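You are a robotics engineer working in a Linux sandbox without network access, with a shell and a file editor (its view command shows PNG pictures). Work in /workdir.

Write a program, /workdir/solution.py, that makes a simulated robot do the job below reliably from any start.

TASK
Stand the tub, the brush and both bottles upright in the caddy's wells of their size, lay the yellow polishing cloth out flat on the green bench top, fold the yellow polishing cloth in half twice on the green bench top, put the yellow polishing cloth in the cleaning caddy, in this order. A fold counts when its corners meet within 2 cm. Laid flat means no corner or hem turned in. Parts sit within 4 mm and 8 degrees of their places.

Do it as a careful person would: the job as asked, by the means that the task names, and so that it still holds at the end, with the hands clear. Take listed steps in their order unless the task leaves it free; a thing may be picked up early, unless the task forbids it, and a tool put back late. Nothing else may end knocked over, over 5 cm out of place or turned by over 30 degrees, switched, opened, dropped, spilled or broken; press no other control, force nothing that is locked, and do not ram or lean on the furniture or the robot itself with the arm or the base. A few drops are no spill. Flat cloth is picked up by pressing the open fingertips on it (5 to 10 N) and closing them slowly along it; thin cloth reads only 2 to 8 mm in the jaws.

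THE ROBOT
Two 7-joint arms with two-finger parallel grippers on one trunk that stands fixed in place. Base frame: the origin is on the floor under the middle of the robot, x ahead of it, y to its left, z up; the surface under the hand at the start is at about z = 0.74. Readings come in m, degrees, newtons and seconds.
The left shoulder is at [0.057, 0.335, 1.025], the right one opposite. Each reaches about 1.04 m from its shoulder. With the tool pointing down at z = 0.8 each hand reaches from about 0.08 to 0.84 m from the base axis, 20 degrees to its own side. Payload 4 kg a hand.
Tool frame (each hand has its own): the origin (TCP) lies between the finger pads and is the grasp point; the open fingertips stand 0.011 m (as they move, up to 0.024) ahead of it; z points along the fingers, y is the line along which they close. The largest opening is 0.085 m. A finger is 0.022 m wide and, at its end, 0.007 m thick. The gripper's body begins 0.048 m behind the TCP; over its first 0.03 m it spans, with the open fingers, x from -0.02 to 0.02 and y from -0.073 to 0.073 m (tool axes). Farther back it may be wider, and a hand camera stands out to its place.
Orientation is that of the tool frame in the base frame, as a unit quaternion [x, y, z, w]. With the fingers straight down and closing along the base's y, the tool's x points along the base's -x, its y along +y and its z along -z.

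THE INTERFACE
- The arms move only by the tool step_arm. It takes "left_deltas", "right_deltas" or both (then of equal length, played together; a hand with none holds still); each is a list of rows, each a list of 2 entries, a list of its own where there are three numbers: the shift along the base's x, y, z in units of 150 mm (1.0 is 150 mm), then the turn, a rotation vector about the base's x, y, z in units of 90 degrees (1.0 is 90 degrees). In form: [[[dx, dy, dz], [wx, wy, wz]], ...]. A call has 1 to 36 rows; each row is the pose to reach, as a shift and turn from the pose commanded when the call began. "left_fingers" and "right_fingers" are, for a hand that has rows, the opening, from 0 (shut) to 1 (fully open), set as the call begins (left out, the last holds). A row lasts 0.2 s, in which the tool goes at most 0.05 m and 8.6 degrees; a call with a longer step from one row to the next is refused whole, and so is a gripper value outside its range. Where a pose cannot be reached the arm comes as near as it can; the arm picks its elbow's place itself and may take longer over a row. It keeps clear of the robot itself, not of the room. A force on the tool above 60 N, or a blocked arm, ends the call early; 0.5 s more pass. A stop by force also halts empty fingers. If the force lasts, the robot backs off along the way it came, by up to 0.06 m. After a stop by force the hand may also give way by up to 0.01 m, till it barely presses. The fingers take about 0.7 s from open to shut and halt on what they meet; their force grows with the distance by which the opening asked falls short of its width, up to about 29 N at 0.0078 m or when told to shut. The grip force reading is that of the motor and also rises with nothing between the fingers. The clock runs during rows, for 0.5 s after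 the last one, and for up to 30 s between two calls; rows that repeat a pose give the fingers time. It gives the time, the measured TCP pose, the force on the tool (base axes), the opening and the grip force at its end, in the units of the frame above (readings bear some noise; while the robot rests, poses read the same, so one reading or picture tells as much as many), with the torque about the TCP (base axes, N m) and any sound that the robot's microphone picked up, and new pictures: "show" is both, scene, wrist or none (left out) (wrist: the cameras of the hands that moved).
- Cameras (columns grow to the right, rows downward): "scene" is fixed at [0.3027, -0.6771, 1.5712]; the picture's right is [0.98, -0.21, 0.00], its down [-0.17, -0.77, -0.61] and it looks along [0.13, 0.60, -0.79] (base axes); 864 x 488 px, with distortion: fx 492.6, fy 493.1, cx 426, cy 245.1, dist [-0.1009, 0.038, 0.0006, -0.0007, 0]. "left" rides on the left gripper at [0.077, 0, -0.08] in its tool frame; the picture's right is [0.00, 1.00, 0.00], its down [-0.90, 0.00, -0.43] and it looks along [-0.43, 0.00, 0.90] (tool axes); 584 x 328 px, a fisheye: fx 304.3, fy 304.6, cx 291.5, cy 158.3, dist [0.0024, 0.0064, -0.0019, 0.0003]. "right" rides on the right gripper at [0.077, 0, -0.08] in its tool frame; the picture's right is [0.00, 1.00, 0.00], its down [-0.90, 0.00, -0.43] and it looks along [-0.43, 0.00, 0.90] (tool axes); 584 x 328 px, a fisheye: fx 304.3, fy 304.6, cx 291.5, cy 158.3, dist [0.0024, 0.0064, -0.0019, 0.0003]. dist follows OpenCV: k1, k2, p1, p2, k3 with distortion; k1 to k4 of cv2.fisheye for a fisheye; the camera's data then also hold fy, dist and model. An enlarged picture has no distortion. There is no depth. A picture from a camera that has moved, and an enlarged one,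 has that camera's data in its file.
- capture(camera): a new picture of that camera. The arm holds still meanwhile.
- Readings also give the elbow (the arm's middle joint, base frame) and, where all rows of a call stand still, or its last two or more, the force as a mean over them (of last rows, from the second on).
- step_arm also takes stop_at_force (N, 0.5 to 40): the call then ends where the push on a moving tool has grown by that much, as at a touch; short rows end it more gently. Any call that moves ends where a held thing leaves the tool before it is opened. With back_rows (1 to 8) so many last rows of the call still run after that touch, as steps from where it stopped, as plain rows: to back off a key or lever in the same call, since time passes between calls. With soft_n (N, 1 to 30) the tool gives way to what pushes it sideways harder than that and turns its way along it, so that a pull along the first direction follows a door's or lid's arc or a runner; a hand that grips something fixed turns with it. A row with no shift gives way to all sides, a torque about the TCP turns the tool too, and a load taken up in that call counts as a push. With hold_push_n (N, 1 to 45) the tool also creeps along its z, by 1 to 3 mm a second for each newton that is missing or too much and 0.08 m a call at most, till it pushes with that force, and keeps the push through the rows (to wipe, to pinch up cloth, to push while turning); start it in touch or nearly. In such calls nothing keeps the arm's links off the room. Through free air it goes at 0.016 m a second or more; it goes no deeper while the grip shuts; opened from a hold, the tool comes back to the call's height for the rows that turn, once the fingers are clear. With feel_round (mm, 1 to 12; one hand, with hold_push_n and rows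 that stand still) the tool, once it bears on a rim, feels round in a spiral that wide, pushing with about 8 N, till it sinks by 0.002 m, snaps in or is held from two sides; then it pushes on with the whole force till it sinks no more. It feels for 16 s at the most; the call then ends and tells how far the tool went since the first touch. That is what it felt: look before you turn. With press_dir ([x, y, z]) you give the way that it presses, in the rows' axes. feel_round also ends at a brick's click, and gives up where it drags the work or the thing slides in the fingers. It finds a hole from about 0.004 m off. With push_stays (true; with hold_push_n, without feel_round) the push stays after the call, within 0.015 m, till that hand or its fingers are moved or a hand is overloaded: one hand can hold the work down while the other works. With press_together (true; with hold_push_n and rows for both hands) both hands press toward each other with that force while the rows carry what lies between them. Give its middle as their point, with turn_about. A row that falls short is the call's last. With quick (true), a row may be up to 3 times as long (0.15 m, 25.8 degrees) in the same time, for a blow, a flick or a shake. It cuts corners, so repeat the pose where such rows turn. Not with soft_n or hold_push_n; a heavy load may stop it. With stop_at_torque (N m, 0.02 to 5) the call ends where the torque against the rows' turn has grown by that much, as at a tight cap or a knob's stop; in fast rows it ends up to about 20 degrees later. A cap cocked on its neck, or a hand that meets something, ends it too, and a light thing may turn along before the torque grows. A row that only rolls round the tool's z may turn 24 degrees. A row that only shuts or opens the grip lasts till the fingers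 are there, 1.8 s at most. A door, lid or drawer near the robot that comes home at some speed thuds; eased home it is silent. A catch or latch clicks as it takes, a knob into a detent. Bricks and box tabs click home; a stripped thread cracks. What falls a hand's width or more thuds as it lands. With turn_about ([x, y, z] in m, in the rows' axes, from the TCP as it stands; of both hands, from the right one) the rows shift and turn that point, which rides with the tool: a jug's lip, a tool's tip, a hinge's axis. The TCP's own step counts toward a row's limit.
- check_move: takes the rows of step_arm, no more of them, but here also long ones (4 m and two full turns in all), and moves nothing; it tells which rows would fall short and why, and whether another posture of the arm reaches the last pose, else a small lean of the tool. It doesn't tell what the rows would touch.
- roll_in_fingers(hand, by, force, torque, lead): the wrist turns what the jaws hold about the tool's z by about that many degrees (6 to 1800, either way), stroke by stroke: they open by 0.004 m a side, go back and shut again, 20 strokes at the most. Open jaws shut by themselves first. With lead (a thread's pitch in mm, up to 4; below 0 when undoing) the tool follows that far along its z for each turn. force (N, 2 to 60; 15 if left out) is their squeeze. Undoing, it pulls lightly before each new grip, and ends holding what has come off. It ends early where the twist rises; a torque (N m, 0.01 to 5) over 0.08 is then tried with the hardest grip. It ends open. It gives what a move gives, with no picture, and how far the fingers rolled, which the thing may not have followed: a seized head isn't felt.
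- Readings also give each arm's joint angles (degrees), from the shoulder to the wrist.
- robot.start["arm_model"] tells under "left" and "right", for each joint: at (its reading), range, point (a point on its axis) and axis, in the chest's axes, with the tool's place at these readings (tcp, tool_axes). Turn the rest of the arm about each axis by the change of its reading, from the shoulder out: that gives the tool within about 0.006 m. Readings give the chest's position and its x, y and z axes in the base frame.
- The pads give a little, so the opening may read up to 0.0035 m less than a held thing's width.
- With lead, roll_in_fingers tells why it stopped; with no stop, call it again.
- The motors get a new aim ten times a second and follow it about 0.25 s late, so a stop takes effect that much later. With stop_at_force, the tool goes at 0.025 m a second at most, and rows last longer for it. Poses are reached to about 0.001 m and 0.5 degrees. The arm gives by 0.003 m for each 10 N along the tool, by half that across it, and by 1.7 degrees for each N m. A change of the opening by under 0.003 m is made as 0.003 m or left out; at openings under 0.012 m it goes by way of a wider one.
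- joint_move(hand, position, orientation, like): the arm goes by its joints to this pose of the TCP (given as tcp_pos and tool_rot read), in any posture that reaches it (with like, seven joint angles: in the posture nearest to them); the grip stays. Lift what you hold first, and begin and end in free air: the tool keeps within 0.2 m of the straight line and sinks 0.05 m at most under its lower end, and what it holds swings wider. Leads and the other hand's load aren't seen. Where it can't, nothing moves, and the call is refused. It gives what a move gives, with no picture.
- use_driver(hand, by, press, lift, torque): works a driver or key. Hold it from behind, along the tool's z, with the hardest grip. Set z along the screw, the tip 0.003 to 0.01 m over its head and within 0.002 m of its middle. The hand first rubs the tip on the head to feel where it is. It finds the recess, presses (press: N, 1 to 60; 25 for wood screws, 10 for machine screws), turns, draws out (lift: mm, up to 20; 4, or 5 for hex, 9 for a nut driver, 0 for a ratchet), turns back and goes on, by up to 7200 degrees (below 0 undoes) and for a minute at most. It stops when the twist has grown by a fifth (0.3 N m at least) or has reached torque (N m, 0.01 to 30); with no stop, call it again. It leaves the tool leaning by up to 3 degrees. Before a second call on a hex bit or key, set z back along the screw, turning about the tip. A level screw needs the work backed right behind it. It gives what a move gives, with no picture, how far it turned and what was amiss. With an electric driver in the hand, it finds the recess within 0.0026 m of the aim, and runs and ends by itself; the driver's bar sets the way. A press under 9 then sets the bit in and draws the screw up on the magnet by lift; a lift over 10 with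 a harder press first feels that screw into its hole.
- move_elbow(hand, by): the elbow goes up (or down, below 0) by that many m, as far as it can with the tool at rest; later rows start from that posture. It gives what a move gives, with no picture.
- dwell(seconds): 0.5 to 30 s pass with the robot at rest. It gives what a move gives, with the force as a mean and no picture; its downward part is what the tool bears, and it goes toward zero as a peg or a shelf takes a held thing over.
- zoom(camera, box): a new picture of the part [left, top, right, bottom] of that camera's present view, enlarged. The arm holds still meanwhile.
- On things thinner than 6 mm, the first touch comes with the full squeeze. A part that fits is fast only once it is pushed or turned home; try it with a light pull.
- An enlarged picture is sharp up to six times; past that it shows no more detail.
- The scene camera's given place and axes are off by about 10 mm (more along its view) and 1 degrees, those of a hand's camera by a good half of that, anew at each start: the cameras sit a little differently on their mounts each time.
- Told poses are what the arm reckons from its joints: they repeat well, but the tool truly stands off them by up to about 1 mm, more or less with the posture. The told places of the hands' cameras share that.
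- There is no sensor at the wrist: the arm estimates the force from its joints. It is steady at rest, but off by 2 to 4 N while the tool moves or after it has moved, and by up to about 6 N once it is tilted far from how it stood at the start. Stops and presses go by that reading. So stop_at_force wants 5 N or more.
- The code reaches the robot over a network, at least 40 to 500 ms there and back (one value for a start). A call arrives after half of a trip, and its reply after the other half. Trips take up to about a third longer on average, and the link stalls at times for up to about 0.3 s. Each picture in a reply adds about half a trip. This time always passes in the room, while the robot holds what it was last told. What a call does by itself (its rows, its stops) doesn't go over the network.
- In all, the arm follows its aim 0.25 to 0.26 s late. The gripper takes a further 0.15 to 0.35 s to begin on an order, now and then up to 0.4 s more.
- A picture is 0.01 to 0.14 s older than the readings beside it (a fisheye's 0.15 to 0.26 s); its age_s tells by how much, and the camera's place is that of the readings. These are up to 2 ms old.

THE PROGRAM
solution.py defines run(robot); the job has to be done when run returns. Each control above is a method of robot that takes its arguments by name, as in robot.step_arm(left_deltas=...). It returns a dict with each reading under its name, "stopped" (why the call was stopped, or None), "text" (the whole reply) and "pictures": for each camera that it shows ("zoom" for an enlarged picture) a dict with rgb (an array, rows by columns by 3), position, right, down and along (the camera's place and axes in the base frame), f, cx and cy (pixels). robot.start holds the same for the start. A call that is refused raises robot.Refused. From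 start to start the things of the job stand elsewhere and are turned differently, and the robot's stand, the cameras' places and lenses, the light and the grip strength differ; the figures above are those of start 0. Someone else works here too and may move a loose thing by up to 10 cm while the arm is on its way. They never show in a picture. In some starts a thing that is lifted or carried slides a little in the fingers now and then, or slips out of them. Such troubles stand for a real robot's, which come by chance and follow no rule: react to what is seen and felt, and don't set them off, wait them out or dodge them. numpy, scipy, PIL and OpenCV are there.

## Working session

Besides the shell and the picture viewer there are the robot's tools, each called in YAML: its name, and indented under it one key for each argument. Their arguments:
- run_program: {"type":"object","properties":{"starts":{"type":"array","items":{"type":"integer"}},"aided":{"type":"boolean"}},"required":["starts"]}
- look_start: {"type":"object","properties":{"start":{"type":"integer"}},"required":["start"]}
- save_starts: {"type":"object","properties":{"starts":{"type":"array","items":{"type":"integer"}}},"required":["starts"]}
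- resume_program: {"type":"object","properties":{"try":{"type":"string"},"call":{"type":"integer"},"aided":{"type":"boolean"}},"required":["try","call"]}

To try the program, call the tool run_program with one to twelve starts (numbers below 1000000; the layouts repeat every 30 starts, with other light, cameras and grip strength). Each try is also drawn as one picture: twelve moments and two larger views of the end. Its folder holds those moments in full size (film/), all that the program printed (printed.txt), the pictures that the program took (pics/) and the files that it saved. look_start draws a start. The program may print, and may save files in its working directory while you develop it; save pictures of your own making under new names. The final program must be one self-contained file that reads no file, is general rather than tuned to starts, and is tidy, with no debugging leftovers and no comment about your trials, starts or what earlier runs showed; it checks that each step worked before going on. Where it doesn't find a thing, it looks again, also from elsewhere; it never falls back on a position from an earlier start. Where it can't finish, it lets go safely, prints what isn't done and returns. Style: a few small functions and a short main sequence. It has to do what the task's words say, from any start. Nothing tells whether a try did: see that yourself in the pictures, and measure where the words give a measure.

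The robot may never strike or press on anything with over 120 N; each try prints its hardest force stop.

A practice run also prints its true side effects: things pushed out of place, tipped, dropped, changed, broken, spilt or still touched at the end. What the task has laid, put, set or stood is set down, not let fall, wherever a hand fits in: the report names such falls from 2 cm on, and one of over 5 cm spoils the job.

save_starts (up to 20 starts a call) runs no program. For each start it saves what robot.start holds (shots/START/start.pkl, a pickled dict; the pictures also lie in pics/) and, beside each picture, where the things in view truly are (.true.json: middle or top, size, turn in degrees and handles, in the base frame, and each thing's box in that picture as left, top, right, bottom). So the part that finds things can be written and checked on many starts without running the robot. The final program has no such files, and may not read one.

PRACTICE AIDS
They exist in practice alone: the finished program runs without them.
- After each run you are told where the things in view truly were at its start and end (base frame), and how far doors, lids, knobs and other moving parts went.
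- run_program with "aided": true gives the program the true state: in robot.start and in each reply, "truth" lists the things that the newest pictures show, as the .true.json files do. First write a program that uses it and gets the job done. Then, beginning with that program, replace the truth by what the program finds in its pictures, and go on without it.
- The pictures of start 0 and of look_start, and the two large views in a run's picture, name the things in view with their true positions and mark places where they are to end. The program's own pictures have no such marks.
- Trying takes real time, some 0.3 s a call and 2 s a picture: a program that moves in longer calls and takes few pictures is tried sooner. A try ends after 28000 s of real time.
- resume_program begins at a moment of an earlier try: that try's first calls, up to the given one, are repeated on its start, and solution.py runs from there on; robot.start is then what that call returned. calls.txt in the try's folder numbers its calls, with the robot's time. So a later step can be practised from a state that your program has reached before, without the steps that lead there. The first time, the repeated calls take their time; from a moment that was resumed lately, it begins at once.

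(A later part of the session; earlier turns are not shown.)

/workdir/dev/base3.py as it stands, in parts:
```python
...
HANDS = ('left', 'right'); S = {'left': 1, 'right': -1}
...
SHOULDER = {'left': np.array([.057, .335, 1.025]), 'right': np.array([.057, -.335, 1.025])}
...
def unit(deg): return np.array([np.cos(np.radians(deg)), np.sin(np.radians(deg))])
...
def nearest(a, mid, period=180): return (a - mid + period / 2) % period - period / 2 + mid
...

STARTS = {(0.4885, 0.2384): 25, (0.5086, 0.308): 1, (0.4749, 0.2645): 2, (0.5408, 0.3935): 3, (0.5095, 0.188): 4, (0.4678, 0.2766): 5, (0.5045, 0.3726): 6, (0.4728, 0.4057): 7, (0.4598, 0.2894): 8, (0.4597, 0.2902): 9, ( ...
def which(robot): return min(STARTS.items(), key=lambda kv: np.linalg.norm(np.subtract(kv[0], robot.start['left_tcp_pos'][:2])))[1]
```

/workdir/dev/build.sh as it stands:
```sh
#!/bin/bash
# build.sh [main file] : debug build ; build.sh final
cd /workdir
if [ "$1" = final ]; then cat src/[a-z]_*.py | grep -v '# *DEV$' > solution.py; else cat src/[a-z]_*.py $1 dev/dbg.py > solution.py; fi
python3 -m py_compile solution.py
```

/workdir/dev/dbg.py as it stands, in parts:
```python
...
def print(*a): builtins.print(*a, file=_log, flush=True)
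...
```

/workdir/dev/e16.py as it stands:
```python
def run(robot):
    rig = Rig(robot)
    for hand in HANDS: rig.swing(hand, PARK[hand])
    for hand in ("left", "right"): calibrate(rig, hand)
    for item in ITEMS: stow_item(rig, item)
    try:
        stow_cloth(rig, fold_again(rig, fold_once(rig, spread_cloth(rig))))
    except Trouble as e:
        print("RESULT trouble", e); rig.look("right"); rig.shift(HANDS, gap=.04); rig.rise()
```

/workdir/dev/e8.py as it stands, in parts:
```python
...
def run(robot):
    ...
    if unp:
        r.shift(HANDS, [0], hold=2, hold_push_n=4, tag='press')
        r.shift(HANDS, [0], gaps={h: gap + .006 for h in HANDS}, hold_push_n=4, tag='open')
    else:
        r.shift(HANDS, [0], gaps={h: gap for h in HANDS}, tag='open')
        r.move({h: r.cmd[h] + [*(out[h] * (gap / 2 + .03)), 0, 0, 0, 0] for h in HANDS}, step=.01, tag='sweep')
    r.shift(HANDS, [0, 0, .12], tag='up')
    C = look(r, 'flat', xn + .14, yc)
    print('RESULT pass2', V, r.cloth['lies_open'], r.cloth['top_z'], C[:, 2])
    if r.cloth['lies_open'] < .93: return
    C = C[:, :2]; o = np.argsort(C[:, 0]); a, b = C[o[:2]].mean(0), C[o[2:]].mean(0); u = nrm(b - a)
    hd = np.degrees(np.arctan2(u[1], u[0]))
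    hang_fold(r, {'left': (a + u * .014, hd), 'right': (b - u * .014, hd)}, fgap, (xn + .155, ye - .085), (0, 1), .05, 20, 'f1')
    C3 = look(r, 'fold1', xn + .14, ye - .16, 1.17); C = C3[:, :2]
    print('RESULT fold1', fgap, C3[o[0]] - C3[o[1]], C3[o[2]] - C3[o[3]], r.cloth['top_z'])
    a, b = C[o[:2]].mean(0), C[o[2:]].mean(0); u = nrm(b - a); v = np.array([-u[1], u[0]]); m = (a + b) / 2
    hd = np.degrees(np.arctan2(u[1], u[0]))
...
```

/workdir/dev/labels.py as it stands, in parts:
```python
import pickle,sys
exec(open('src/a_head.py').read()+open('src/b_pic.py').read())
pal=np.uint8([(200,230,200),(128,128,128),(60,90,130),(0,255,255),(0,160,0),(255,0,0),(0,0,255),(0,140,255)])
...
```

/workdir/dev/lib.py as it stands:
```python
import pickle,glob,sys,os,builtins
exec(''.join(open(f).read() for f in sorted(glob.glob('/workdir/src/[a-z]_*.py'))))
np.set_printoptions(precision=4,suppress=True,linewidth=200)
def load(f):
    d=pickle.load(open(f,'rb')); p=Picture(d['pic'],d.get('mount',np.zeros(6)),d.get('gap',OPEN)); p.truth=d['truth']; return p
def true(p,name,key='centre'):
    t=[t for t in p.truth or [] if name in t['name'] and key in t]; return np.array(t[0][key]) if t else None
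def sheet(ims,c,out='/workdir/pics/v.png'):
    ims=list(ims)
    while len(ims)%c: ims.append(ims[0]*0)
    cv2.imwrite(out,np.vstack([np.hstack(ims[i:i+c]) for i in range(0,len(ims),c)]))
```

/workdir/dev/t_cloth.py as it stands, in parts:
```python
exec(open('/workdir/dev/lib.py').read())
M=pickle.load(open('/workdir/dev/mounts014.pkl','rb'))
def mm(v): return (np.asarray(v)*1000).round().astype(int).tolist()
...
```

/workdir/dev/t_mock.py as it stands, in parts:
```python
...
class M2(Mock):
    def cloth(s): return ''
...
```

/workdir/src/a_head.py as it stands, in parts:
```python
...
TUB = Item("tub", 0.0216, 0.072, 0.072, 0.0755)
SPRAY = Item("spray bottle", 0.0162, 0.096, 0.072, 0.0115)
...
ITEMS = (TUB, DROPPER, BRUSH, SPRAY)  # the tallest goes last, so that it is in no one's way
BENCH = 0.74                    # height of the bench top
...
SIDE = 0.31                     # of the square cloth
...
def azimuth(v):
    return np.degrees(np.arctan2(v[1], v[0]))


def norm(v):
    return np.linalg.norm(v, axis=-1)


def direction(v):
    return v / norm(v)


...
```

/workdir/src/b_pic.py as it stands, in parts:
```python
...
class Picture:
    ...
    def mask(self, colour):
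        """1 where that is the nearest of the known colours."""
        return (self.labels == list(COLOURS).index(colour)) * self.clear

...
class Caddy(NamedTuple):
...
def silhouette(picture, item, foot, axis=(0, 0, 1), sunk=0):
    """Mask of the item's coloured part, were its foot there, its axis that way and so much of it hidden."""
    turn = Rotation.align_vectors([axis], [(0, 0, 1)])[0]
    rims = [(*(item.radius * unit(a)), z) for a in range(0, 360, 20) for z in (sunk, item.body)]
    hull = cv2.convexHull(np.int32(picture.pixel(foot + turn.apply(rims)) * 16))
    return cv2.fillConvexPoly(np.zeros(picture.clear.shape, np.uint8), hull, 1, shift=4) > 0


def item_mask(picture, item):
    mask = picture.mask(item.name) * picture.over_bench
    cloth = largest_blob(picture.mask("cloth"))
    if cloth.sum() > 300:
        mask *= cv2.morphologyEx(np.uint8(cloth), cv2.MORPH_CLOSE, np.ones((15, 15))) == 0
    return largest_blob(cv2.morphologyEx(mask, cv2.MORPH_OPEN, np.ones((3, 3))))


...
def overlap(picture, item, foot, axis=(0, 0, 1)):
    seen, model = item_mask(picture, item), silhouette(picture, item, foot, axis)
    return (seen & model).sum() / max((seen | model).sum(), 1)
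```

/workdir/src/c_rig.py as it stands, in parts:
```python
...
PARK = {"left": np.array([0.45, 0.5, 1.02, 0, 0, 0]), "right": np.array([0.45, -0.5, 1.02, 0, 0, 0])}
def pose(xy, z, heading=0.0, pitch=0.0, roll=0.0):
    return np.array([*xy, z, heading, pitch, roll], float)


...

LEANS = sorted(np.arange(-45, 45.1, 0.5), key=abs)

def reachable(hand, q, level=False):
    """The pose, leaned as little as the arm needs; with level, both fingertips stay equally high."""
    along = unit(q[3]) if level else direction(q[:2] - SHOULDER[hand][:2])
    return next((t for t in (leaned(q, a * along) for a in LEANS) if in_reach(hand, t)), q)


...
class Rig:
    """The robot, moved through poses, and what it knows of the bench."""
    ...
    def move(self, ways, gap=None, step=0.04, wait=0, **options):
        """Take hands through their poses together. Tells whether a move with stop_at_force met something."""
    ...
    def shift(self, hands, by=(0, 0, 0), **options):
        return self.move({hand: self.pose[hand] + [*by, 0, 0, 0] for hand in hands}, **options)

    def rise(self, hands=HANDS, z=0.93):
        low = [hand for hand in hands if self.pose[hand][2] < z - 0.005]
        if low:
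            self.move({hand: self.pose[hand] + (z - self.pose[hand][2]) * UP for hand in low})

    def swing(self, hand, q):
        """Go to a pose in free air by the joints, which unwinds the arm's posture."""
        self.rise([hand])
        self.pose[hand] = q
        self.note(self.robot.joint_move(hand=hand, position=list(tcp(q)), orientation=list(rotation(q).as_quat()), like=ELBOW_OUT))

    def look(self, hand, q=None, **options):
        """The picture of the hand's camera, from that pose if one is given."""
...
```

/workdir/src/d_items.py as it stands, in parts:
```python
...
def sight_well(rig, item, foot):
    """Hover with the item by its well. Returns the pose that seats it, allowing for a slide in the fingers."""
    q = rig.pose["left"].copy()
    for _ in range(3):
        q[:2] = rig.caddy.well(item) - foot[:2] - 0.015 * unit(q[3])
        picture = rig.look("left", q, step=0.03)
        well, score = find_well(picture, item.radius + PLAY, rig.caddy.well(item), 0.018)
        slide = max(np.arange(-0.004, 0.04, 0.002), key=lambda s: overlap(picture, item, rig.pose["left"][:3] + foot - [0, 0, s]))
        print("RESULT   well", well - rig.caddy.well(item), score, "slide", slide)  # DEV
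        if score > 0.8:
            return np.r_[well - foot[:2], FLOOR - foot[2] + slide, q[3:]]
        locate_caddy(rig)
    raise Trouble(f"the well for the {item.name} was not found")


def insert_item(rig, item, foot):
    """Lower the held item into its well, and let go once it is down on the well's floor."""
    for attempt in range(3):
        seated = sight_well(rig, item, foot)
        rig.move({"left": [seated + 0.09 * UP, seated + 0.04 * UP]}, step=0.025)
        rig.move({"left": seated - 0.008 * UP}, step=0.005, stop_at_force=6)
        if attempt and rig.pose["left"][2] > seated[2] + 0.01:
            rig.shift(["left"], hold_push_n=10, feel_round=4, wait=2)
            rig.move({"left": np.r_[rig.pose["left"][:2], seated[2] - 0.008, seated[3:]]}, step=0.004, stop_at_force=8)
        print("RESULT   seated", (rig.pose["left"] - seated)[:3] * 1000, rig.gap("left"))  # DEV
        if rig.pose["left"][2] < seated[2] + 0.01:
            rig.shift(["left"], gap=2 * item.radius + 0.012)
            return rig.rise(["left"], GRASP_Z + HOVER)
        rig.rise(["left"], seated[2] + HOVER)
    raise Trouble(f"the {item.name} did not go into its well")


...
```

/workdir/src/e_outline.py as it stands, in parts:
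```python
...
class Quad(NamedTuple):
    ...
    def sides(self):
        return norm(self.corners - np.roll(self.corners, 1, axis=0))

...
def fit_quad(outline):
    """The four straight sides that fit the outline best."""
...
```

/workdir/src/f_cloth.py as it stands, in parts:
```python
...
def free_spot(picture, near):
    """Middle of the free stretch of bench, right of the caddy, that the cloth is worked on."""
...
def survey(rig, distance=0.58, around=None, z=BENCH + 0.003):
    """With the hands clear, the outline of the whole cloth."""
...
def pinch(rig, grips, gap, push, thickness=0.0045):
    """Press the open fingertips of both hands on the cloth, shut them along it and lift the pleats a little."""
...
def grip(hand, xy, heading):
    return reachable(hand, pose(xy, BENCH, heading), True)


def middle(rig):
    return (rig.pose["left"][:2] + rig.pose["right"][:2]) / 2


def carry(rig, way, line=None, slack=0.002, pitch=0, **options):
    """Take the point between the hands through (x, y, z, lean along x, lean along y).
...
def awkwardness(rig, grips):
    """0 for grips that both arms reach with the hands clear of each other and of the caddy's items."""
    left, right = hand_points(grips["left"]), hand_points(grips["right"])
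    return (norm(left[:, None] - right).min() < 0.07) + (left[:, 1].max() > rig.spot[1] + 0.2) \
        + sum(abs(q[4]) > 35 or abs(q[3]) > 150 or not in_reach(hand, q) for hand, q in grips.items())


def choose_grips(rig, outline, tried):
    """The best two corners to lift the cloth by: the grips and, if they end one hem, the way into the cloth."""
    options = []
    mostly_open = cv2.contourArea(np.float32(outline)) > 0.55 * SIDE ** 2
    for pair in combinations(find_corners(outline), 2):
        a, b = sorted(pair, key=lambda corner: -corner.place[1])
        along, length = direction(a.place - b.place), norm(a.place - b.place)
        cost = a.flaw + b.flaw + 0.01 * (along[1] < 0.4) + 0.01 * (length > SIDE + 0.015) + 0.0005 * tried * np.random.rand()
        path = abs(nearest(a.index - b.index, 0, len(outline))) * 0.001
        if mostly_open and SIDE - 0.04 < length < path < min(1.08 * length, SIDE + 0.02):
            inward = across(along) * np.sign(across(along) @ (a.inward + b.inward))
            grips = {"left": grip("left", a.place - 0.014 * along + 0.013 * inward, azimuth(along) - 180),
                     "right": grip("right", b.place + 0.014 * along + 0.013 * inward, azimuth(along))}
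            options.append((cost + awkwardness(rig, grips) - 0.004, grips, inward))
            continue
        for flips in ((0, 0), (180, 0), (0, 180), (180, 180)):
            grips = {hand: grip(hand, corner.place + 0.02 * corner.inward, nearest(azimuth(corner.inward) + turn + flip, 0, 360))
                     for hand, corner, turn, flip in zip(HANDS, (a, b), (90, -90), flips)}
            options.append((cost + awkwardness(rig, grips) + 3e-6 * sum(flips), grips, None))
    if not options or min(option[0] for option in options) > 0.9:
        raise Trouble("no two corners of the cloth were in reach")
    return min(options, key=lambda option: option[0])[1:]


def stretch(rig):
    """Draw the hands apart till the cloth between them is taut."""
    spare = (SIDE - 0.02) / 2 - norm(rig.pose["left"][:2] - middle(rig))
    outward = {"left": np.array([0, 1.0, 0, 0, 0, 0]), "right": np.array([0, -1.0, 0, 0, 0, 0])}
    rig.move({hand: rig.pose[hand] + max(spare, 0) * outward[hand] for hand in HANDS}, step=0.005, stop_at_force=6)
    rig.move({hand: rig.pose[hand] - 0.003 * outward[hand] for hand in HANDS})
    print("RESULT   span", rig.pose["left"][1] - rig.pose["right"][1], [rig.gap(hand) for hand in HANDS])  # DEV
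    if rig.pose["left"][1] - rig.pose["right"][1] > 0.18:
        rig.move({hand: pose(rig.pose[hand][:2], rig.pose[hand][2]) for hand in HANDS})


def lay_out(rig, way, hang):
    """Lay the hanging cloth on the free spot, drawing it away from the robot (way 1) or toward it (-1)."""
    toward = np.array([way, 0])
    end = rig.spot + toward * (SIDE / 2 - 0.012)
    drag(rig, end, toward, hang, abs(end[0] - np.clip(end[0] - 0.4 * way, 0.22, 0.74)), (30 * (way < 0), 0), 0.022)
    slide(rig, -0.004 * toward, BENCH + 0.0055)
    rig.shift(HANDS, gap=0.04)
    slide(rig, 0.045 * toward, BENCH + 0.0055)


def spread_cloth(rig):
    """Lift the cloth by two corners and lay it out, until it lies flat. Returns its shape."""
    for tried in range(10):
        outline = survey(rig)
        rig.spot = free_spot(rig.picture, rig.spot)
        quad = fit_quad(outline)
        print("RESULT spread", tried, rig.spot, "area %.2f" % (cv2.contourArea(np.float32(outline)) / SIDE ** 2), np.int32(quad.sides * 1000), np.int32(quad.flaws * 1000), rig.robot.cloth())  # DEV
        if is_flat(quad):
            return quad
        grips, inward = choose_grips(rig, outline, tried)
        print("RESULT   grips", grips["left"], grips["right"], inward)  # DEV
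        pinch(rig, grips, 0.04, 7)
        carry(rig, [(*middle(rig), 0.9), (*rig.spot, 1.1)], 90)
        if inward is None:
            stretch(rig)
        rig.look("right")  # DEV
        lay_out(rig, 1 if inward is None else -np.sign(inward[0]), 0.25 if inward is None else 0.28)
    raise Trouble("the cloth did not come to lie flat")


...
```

```bash
cd /workdir; cat > dev/res.sh <<'E'
#!/bin/bash
# res.sh NNN [width] [grep pattern]
for d in $(ls -d runs/$1_start* | sort -t t -k3 -n); do echo "== ${d#*start}"; grep -h "^RESULT\|REFUSED\|Error" $d/log.txt | grep -E "${3:-.}" | sed 's/^RESULT //; s/, /,/g' | tr -s ' ' | cut -c1-${2:-170}; done
E
dev/res.sh 026; tail -12 runs/026_start34/log.txt | cut -c1-300
```

```text
== 34
mount left 16 [-3.4611 -0.8446 8.2 -0.5406 0.2497 0.0916] 0.2952259912921136
mount right 16 [-3.5166 -0.4979 -7.9821 -0.1757 0.1029 -0.0316] 0.5854943996887982
tub [0.2578 0.1672] overlap [0.8665 0.7471]
 well [-0.0021 0.001 ] 1.0000001 slide 0.028
 seated [ 0.2918 0.1902 -8.6999] 0.0435
dropper bottle [ 0.2502 -0.0201] overlap [0.533 0.4755]
 well [-0.0021 0.006 ] 1.0000001 slide 0.038000000000000006
 seated [ 1.0345 -0.0264 -8.1 ] 0.0195
brush [0.2549 0.0995] overlap [0.4025 0.374 ]
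 well [-0.0026 0.0049] 1.0000001 slide 0.030000000000000002
 seated [ 0.0474 0.008 -7.9 ] 0.0243
spray bottle [0.2522 0.0374] overlap [0.6804 0.6597]
 well [-0.002 0.0033] 1.0000001 slide 0.024
 seated [-0.0855 -0.0589 -8. ] 0.0323
spread 0 [ 0.49 -0.285] area 0.25 [168 225 220 48] [24 29 23 20] TRUE open 0.25 top 0.803 edges [125,94,188,138] diag [157,213] z [0,0,0,0]
 grips [ 0.3195 -0.3366 0.74 142.3758 -3. -0. ] [ 0.3898 -0.4414 0.74 2.4848 0. 0. ] None
trouble a hand did not reach the cloth
== 38
mount left 16 [ 4.2335 4.4869 7.5506 -0.2666 0.0698 -0.4361] 0.44271675722688997
mount right 16 [ 2.5986 2.5481 -9.5911 -0.1524 -0.2651 0.0401] 0.9099492952700103
tub [0.4019 0.2447] overlap [0.862 0.7516]
 well [-0.0031 0.0013] 1.0000001 slide 0.030000000000000002
 seated [-0.8002 -0.4137 -8.6996] 0.0436
dropper bottle [0.4038 0.0573] overlap [0.5416 0.5132]
 well [-0.0034 0.0011] 1.0000001 slide 0.034
 seated [-0.0214 -0.284 -8.6 ] 0.02
brush [0.4031 0.1771] overlap [0.3766 0.3321]
 well [-0.0035 0.0012] 1.0000001 slide 0.028
 seated [-0.0593 0.2891 -8.3001] 0.0244
spray bottle [0.4031 0.1151] overlap [0.6453 0.6412]
 well [-0.0033 0.0014] 1.0000001 slide 0.02
 seated [ 0.4875 0.1226 -8. ] 0.0328
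spread 0 [ 0.535 -0.185] area 0.24 [172 223 215 46] [26 26 23 20] TRUE open 0.25 top 0.803 edges [125,94,188,138] diag [157,213] z [0,0,0,0]
 grips [ 0.4693 -0.2364 0.74 140.9072 0. 0. ] [ 0.5398 -0.341 0.74 4.6334 0. 0. ] None
 pinched [0.002,0.0024]
 span 0.19700643158182962 [0.002,0.0024]
spread 1 [ 0.535 -0.185] area 0.94 [282 291 313 321] [11 8 4 16] TRUE open 0.92 top 0.767 edges [312,313,294,272] diag [418,422] z [1,0,26,0]
 grips [ 0.4169 -0.0417 0.74 -89.5596 0. 0. ] [ 0.4191 -0.3224 0.74 90.4404 0. 0. ] [1. 0.0077]
 pinched [0.0029,0.0024]
spread 2 [ 0.535 -0.185] area 1.00 [311 306 315 311] [ 6 4 3 21] TRUE open 0.98 top 0.755 edges [293,312,309,286] diag [440,408] z [0,0,13,0]
 grips [ 0.3727 -0.046 0.74 -89.0766 0. 0. ] [ 0.3772 -0.3277 0.74 90.9234 0. 0. ] [0.9999 0.0161]
 pinched [0.0024,0.0024]
spread 3 [ 0.535 -0.185] area 1.01 [313 308 315 310] [ 4 3 1 21] TRUE open 1.0 top 0.754 edges [294,312,312,288] diag [442,409] z [0,0,11,0]
 grips [ 0.3754 -0.0439 0.74 -89.8019 0. 0. ] [ 0.3764 -0.3255 0.74 90.1981 0. 0. ] [1. 0.0035]
 pinched [0.0024,0.0024]
spread 4 [ 0.535 -0.185] area 1.01 [314 309 314 312] [ 3 3 2 21] TRUE open 0.98 top 0.753 edges [294,314,311,290] diag [443,410] z [0,0,11,0]
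 grips [ 0.377 -0.0436 0.74 -89.8157 0. 0. ] [ 0.3779 -0.3268 0.74 90.1843 0. 0. ] [1. 0.0032]
 pinched [0.0024,0.0024]
spread 5 [ 0.535 -0.185] area 1.00 [311 303 316 311] [ 5 3 2 21] TRUE open 0.98 top 0.753 edges [294,312,310,289] diag [442,409] z [0,0,9,0]
 grips [ 0.3713 -0.0463 0.74 -89.2134 0. 0. ] [ 0.3751 -0.3267 0.74 90.7866 0. 0. ] [0.9999 0.0137]
 pinched [0.0024,0.0024]
spread 6 [ 0.535 -0.185] area 1.01 [313 307 315 311] [ 5 3 2 21] TRUE open 0.99 top 0.754 edges [295,313,313,288] diag [443,410] z [0,0,10,0]
 grips [ 0.372 -0.0459 0.74 -89.1275 0. 0. ] [ 0.3762 -0.3273 0.74 90.8725 0. 0. ] [0.9999 0.0152]
 pinched [0.0024,0.0024]
spread 7 [ 0.535 -0.185] area 1.01 [314 309 314 311] [ 3 3 1 21] TRUE open 1.0 top 0.753 edges [294,314,312,290] diag [444,410] z [0,0,10,0]
 grips [ 0.6597 -0.0359 0.74 -94.6777 1. 0. ] [ 0.6361 -0.3242 0.74 85.3223 0. 0. ] [-0.9967 0.0816]
 pinched [0.002,0.0024]
spread 8 [ 0.535 -0.185] area 0.96 [311 286 317 305] [12 5 3 25] TRUE open 0.94 top 0.757 edges [276,318,301,268] diag [431,388] z [0,0,0,8]
 grips [ 0.7014 -0.0563 0.74 -92.481 19.5 0. ] [ 0.6899 -0.3208 0.74 87.519 0. 0. ] [-0.9991 0.0433]
 pinched [0.0015,0.0033]
spread 9 [ 0.535 -0.185] area 1.00 [312 316 316 302] [ 9 4 3 20] TRUE open 0.98 top 0.758 edges [279,318,313,281] diag [442,398] z [0,0,0,9]
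 grips [ 0.4005 -0.0882 0.74 -80.1672 0. 0. ] [ 0.4493 -0.3699 0.74 99.8328 0. 0. ] [0.9853 0.1708]
 pinched [0.0024,0.0024]
trouble the cloth did not come to lie flat
#108 pic 29 right ['search', 'survey'] [[0.462, -0.36, 0.741], [0.472, -0.266, 0.741], [0.305, -0.354, 0.741], [0.391, -0.463, 0.741]] 0.803 0.25
#109 364s t=252.2 ['search', 'survey'] s | r [ 0.3439 -0.3611  1.2211] F[0.3,-3.3,0.3] g85.1/0 q[-38,-16,-17,89,-11,90,20]
#110 pic 30 right ['search', 'survey'] [[0.462, -0.36, 0.741], [0.472, -0.266, 0.741], [0.305, -0.354, 0.741], [0.391, -0.463, 0.741]] 0.803 0.25
RESULT spread 0 [ 0.49  -0.285] area 0.25 [168 225 220  48] [24 29 23 20] TRUE open 0.25 top 0.803 edges [125, 94, 188, 138] diag [157, 213] z [0, 0, 0, 0]
RESULT   grips [  0.3195  -0.3366   0.74   142.3758  -3.      -0.    ] [ 0.3898 -0.4414  0.74    2.4848  0.      0.    ] None
#111 377s t=260.8 ['pinch', 'spread_cloth'] s | l [ 0.3259 -0.2842  0.9339] F[1.0,0.9,2.8] g40.3/0 q[87,72,98,44,-83,105,-176] | r [ 0.3882 -0.4381  0.9378] F[-0.5,0.0,1.4] g39.7/0 q[-34,13,-18,114,5,52,16]
   TEXT ['left hand out of reach, approached as far as the arm can: row 25 (row 25: joint 7 at its end (1 is at the shoulder); short by 0.019 m and 3.0 degrees)']
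RESULT trouble a hand did not reach the cloth
#112 pic 31 right ['run'] [[0.462, -0.36, 0.741], [0.472, -0.266, 0.741], [0.305, -0.354, 0.741], [0.391, -0.463, 0.741]] 0.803 0.25
#113 381s t=262.6 ['run'] s | l [ 0.326  -0.2842  0.9341] F[0.9,0.8,2.7] g40.3/0 q[87,72,98,44,-83,105,-176] | r [ 0.3885 -0.4379  0.938 ] F[-0.5,-0.1,1.4] g39.7/0 q[-34,13,-18,114,5,52,16]
#114 383s t=263.8 ['rise'] s | l [ 0.3253 -0.2844  0.9403] F[1.4,0.6,0.9] g40.3/0 q[87,71,98,43,-83,106,-176] | r [ 0.3883 -0.4379  0.9543] F[-0.3,-0.8,0.2] g39.7/0 q[-34,12,-18,112,4,56,16]
   TEXT ['left hand out of reach, approached as far as the arm can: row 1 (row 1: joint 7 at its end (1 is at the shoulder); short by 0.014 m and 0.0 degrees)']
```

```bash
cd /workdir
ls runs/026_start38/*sight_well* ; ls runs/024_start10/*.pkl | tail -8; cat > /tmp/a.py <<'E'
exec(open('/workdir/dev/lib.py').read())
ims=[]
fs=sorted(glob.glob('/workdir/runs/026_start38/*sight_well.pkl'))
for f,it in list(zip(fs,ITEMS))+[('/workdir/runs/025_start42/010_insert_item.pkl',TUB),('/workdir/runs/024_start10/028_insert_item.pkl',SPRAY)]:
    p=load(f); r=p.raw; T=np.array([r['right'],r['down'],r['along']]).T
    # tool axes from camera axes
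    z=T@[0,-.43,.903]; x=T@[0,-.903,-.43]; t=r['position']-.077*x+.08*z; foot=t+.024*z-[0,0,.031]
    im=p.raw['rgb'][...,::-1].copy()
    for m,c in ((item_mask(p,it),(0,0,255)),(silhouette(p,it,foot),(255,255,255))):
        cv2.drawContours(im,cv2.findContours(np.uint8(m),cv2.RETR_LIST,cv2.CHAIN_APPROX_NONE)[0],-1,c,1)
    ims.append(cv2.resize(im[90:328,192:392],None,fx=1.5,fy=1.5))
sheet(ims,6)
E
python3 /tmp/a.py
```

```text
runs/026_start38/014_sight_well.pkl
runs/026_start38/018_sight_well.pkl
runs/026_start38/022_sight_well.pkl
runs/026_start38/026_sight_well.pkl
runs/024_start10/019_run.pkl
runs/024_start10/020_insert_item.pkl
runs/024_start10/021_search.pkl
runs/024_start10/022_locate_item.pkl
runs/024_start10/023_locate_item.pkl
runs/024_start10/024_run.pkl
runs/024_start10/025_insert_item.pkl
runs/024_start10/026_run.pklTraceback (most recent call last):
  File "/tmp/a.py", line 5, in <module>
    p=load(f); r=p.raw; T=np.array([r['right'],r['down'],r['along']]).T
  File "<string>", line 5, in load
FileNotFoundError: [Errno 2] No such file or directory: '/workdir/runs/024_start10/028_insert_item.pkl'
```

View /workdir/pics/v.png

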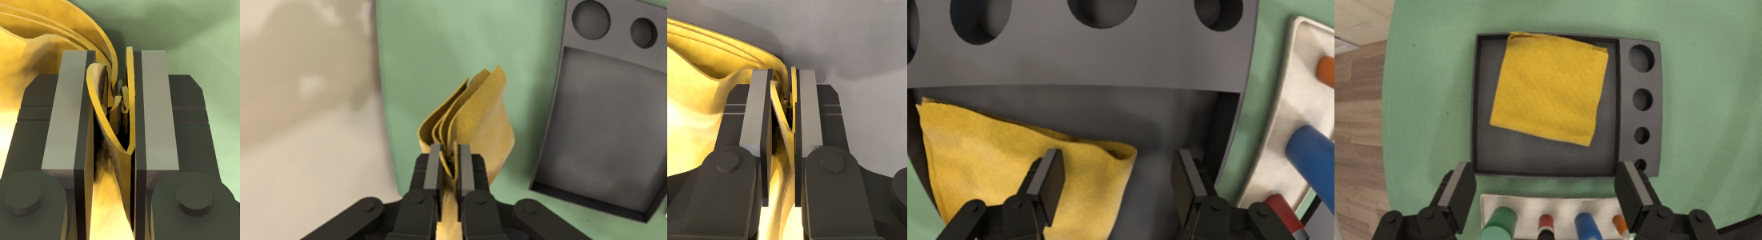

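```bash
cd /workdir; sed -i 's/024_start10\/028_insert_item/024_start10\/025_insert_item/' /tmp/a.py; python3 /tmp/a.py
```

```text
(no output)
```

View /workdir/pics/v.png

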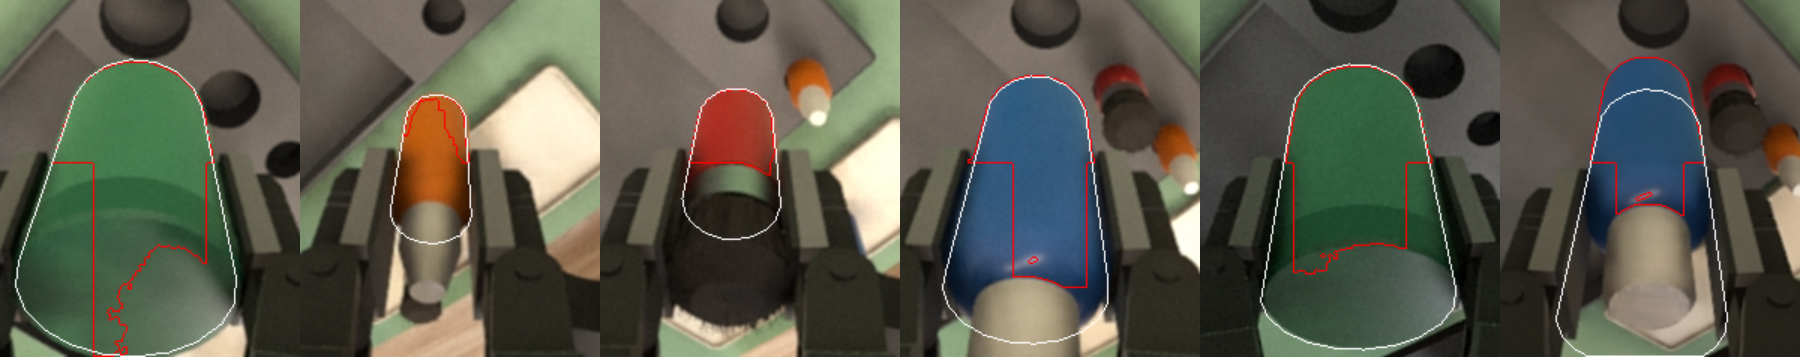

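```bash
cd /workdir; python3 - <<'E'
s=open('src/b_pic.py').read()
s=s.rstrip()+'''


def measure_slide(picture, item, foot):
    """How far below that place the foot of the held item is, from the end that shows beyond the fingertips."""
    votes = 2 * picture.mask(item.name)[:195] - 1
    return max(np.arange(-0.004, 0.045, 0.001), key=lambda slide: votes[silhouette(picture, item, foot - [0, 0, slide])[:195]].sum())


'''
open('src/b_pic.py','w').write(s)
s=open('src/d_items.py').read()
s=s.replace('''slide = max(np.arange(-0.004, 0.04, 0.002), key=lambda s: overlap(picture, item, rig.pose["left"][:3] + foot - [0, 0, s]))''','''slide = measure_slide(picture, item, rig.pose["left"][:3] + foot)''')
open('src/d_items.py','w').write(s)
E
cat > /tmp/a.py <<'E'
exec(open('/workdir/dev/lib.py').read())
for d in sorted(glob.glob('/workdir/runs/025_start*'))+['/workdir/runs/024_start10']:
    fs=sorted(glob.glob(d+'/*insert_item.pkl')); fs=fs[::2] if len(fs)>4 else fs; out=[]
    for f,it in zip(fs,ITEMS):
        p=load(f); r=p.raw; T=np.array([r['right'],r['down'],r['along']]).T
        z=T@[0,-.43,.903]; x=T@[0,-.903,-.43]; t=r['position']-.077*x+.08*z; foot=t+.024*z-[0,0,.031]
        out.append(int(round(1000*measure_slide(p,it,foot))))
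    print(d[-7:],out)
E
python3 /tmp/a.py
```

```text
start30 [2, 1, 1, 3]
start31 [1, -1, -1, 1]
start32 [1, 0, 1, 2]
start33 [0, -1, 1, -1]
start34 [0, -2, 1, 0]
start36 [-2, -2, 1, -1]
start37 [-2, -3, -4, -1]
start42 [-1, -2, 1, 0]
start44 [-4, -2, -4, -4]
start46 [-3, -4, -4, -4]
start52 [-2, 0, -1, 0]
start57 [-2, -1, -1, -2]
start10 [-1, -2, 1, 29]
```

```bash
cd /workdir; python3 - <<'E'
s=open('src/d_items.py').read()
s=s.replace("seated[2] + 0.01:","seated[2] + 0.013:")
open('src/d_items.py','w').write(s)
s=open('src/c_rig.py').read()
s=s.replace('''LEANS = sorted(''','''def easy_heading(hand, xy):
    """The heading at which the wrist's last joint is in the middle of its range."""
    return azimuth(xy - SHOULDER[hand][:2]) + (-33 if hand == "left" else 30)


LEANS = sorted(''')
open('src/c_rig.py','w').write(s)
s=open('src/f_cloth.py').read()
s=s.replace('''    return reachable(hand, pose(xy, BENCH, heading), True)
''','''    return reachable(hand, pose(xy, BENCH, nearest(heading, easy_heading(hand, xy), 360)), True)
''')
s=s.replace("abs(q[3]) > 150 or","abs(q[3] - easy_heading(hand, q[:2])) > 155 or")
s=s.replace("nearest(azimuth(corner.inward) + turn + flip, 0, 360))","azimuth(corner.inward) + turn + flip)")
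a=s.index("def stretch"); b=s.index("def lay_out")
s=s[:a]+'''def stretch(rig):
    """Draw the hands apart till the cloth between them is taut, and bring them side by side."""
    arm = rig.pose["left"][:2] - middle(rig)
    spare = np.r_[direction(arm) * max(SIDE / 2 - 0.015 - norm(arm), 0), 0, 0, 0, 0]
    rig.move({"left": rig.pose["left"] + spare, "right": rig.pose["right"] - spare}, step=0.005, stop_at_force=9)
    half = norm(rig.pose["left"][:2] - middle(rig)) - 0.004
    print("RESULT   span", 2 * half, [rig.gap(hand) for hand in HANDS], [rig.reply[hand + "_wrist_force"] for hand in HANDS])  # DEV
    if half < 0.09:
        return carry(rig, [(*middle(rig), 1.1), (*rig.spot, 1.1)], 90)
    rig.move({hand: pose(rig.spot + [0, side * half], 1.1, nearest(0, rig.pose[hand][3] + 90 - azimuth(arm)))
              for hand, side in zip(HANDS, (1, -1))})


'''+s[b:]
s=s.replace('''        carry(rig, [(*middle(rig), 0.9), (*rig.spot, 1.1)], 90)
''','''        carry(rig, [(*middle(rig), 0.9), (*rig.spot, 1.1)], None if inward is None else 90)
''')
open('src/f_cloth.py','w').write(s)
E
python3 - <<'E'
import pickle,numpy as np
M=pickle.load(open('/workdir/dev/mounts014.pkl','rb'))
src=open('/workdir/dev/base3.py').read()
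open('/workdir/dev/known.py','w').write(src[src.index('STARTS = '):]+'\nMOUNTS = '+repr({k:np.round(v,5).tolist() for k,v in M.items()})+'''
def quick_start(robot):
    rig = Rig(robot); st = which(robot)
    for hand in HANDS: rig.mount[hand] = np.array(MOUNTS.get((st, hand), np.zeros(6))); rig.swing(hand, PARK[hand])
    c = [t for t in robot.start['truth'] if t['name'] == 'cleaning caddy' and 'centre' in t]
    rig.caddy = Caddy(np.array(c[0]['centre'][:2]) if c else np.array([.5, .15]), 0.)
    return rig, st
def corners_now(rig): return np.array([t for t in rig.robot.truth if 'own_corners' in t][0]['own_corners'])
''')
print(sorted(M))
E
cat > dev/e17.py <<'E'
def one_pass(rig, tag, inset=None, gap=.04):
    outline = survey(rig); rig.spot = free_spot(rig.picture, rig.spot); quad = fit_quad(outline)
    print("RESULT", tag, np.int32(quad.sides * 1000), np.int32(quad.flaws * 1000), rig.robot.cloth())
    grips, inward = choose_grips(rig, outline, 0)
    if inset is not None:
        q = grips["right"]; q[:2] += (inset - .02) * unit(q[3] + 90)
    pinch(rig, grips, gap, 7)
    carry(rig, [(*middle(rig), 0.9), (*rig.spot, 1.1)], None if inward is None else 90)
    if inward is None: stretch(rig)
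    rig.look("right")
    lay_out(rig, 1 if inward is None else -np.sign(inward[0]), 0.25 if inward is None else 0.28)
def report(rig, tag, tip, u):
    rig.rise(["right"], .87); rig.look("right", reachable("right", pose(tip - .05 * u, .87, azimuth(u))))
    C = corners_now(rig); k = np.argmin(norm(C[:, :2] - tip)); print("RESULT  ", tag, "c%d" % k, "out %.0f" % (1000 * (C[k, :2] - tip) @ u), rig.robot.cloth())
def run(robot):
    rig, st = quick_start(robot)
    inset, remedy = {3: (.04, 0), 4: (.04, 0), 5: (.04, 0), 6: (.032, 0), 7: (.032, 0), 8: (.02, 1), 9: (.02, 2), 11: (.02, 3), 13: (.02, 4), 15: (.012, 0), 23: (.012, 0), 24: (.02, 2)}[st]
    print("RESULT variant", inset, remedy)
    one_pass(rig, "heap", inset); one_pass(rig, "pass1")
    quad = fit_quad(survey(rig)); print("RESULT pass2", np.int32(quad.sides * 1000), np.int32(quad.flaws * 1000), rig.robot.cloth())
    k = np.argmax(quad.flaws); tip = quad.corners[k]; u = direction(tip - quad.corners.mean(axis=0))
    if quad.flaws[k] < .008 or quad.sides.min() < .28: return
    hd = nearest(azimuth(u) + 90, easy_heading("right", tip))
    def at(s, z): return reachable("right", pose(tip + s * u, BENCH + z, hd), True)
    def prs(n, **k): rig.shift(["right"], hold_push_n=n, press_dir=[0, 0, -1], **k)
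    def sweep(to):
        rig.move({"right": [at(-.075, .1), at(-.075, .02), at(-.07, .0035)]}, gap=0); rig.move({"right": at(to, .0035)}, step=.008)
    sweep(.02); report(rig, "swept", tip, u)
    if remedy in (0, 1):
        sweep(-.016); prs(20, wait=4); robot.dwell(seconds=2); report(rig, "pressed 20N", tip, u)
        sweep(-.016); prs(20, wait=34); prs(20, wait=34); prs(20, wait=34); prs(20, wait=34); report(rig, "pressed 30s", tip, u)
    # mountain pinch over the crease
    gap, mid, final = {0: (.04, -.022, 0), 1: (.04, -.022, 0), 2: (.03, -.022, .012), 3: (.03, -.022, 0), 4: (.04, -.028, .02)}[remedy]
    rig.move({"right": [at(-.085, .1), at(-.085, .02), at(-.08, .0025)]}, gap=gap); rig.move({"right": at(mid, .0025)}, step=.008)
    prs(7, wait=3); prs(7, gap=final); rig.shift(["right"], [0, 0, .004], wait=3); rig.look("right")
    rig.shift(["right"], gap=.04); rig.move({"right": [at(mid, .004), at(.04, .004)]}, step=.008); report(rig, "pinched %s" % [gap, mid, final], tip, u)
    survey(rig)
E
cat dev/known.py dev/e17.py > /tmp/m.py; dev/build.sh /tmp/m.py
```

```text
[(3, 'left'), (3, 'right'), (4, 'left'), (4, 'right'), (5, 'left'), (5, 'right'), (6, 'left'), (6, 'right'), (7, 'left'), (7, 'right'), (8, 'left'), (8, 'right'), (9, 'left'), (9, 'right'), (11, 'left'), (11, 'right'), (13, 'left'), (13, 'right'), (15, 'left'), (15, 'right'), (23, 'left'), (23, 'right'), (24, 'left'), (24, 'right')]
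```

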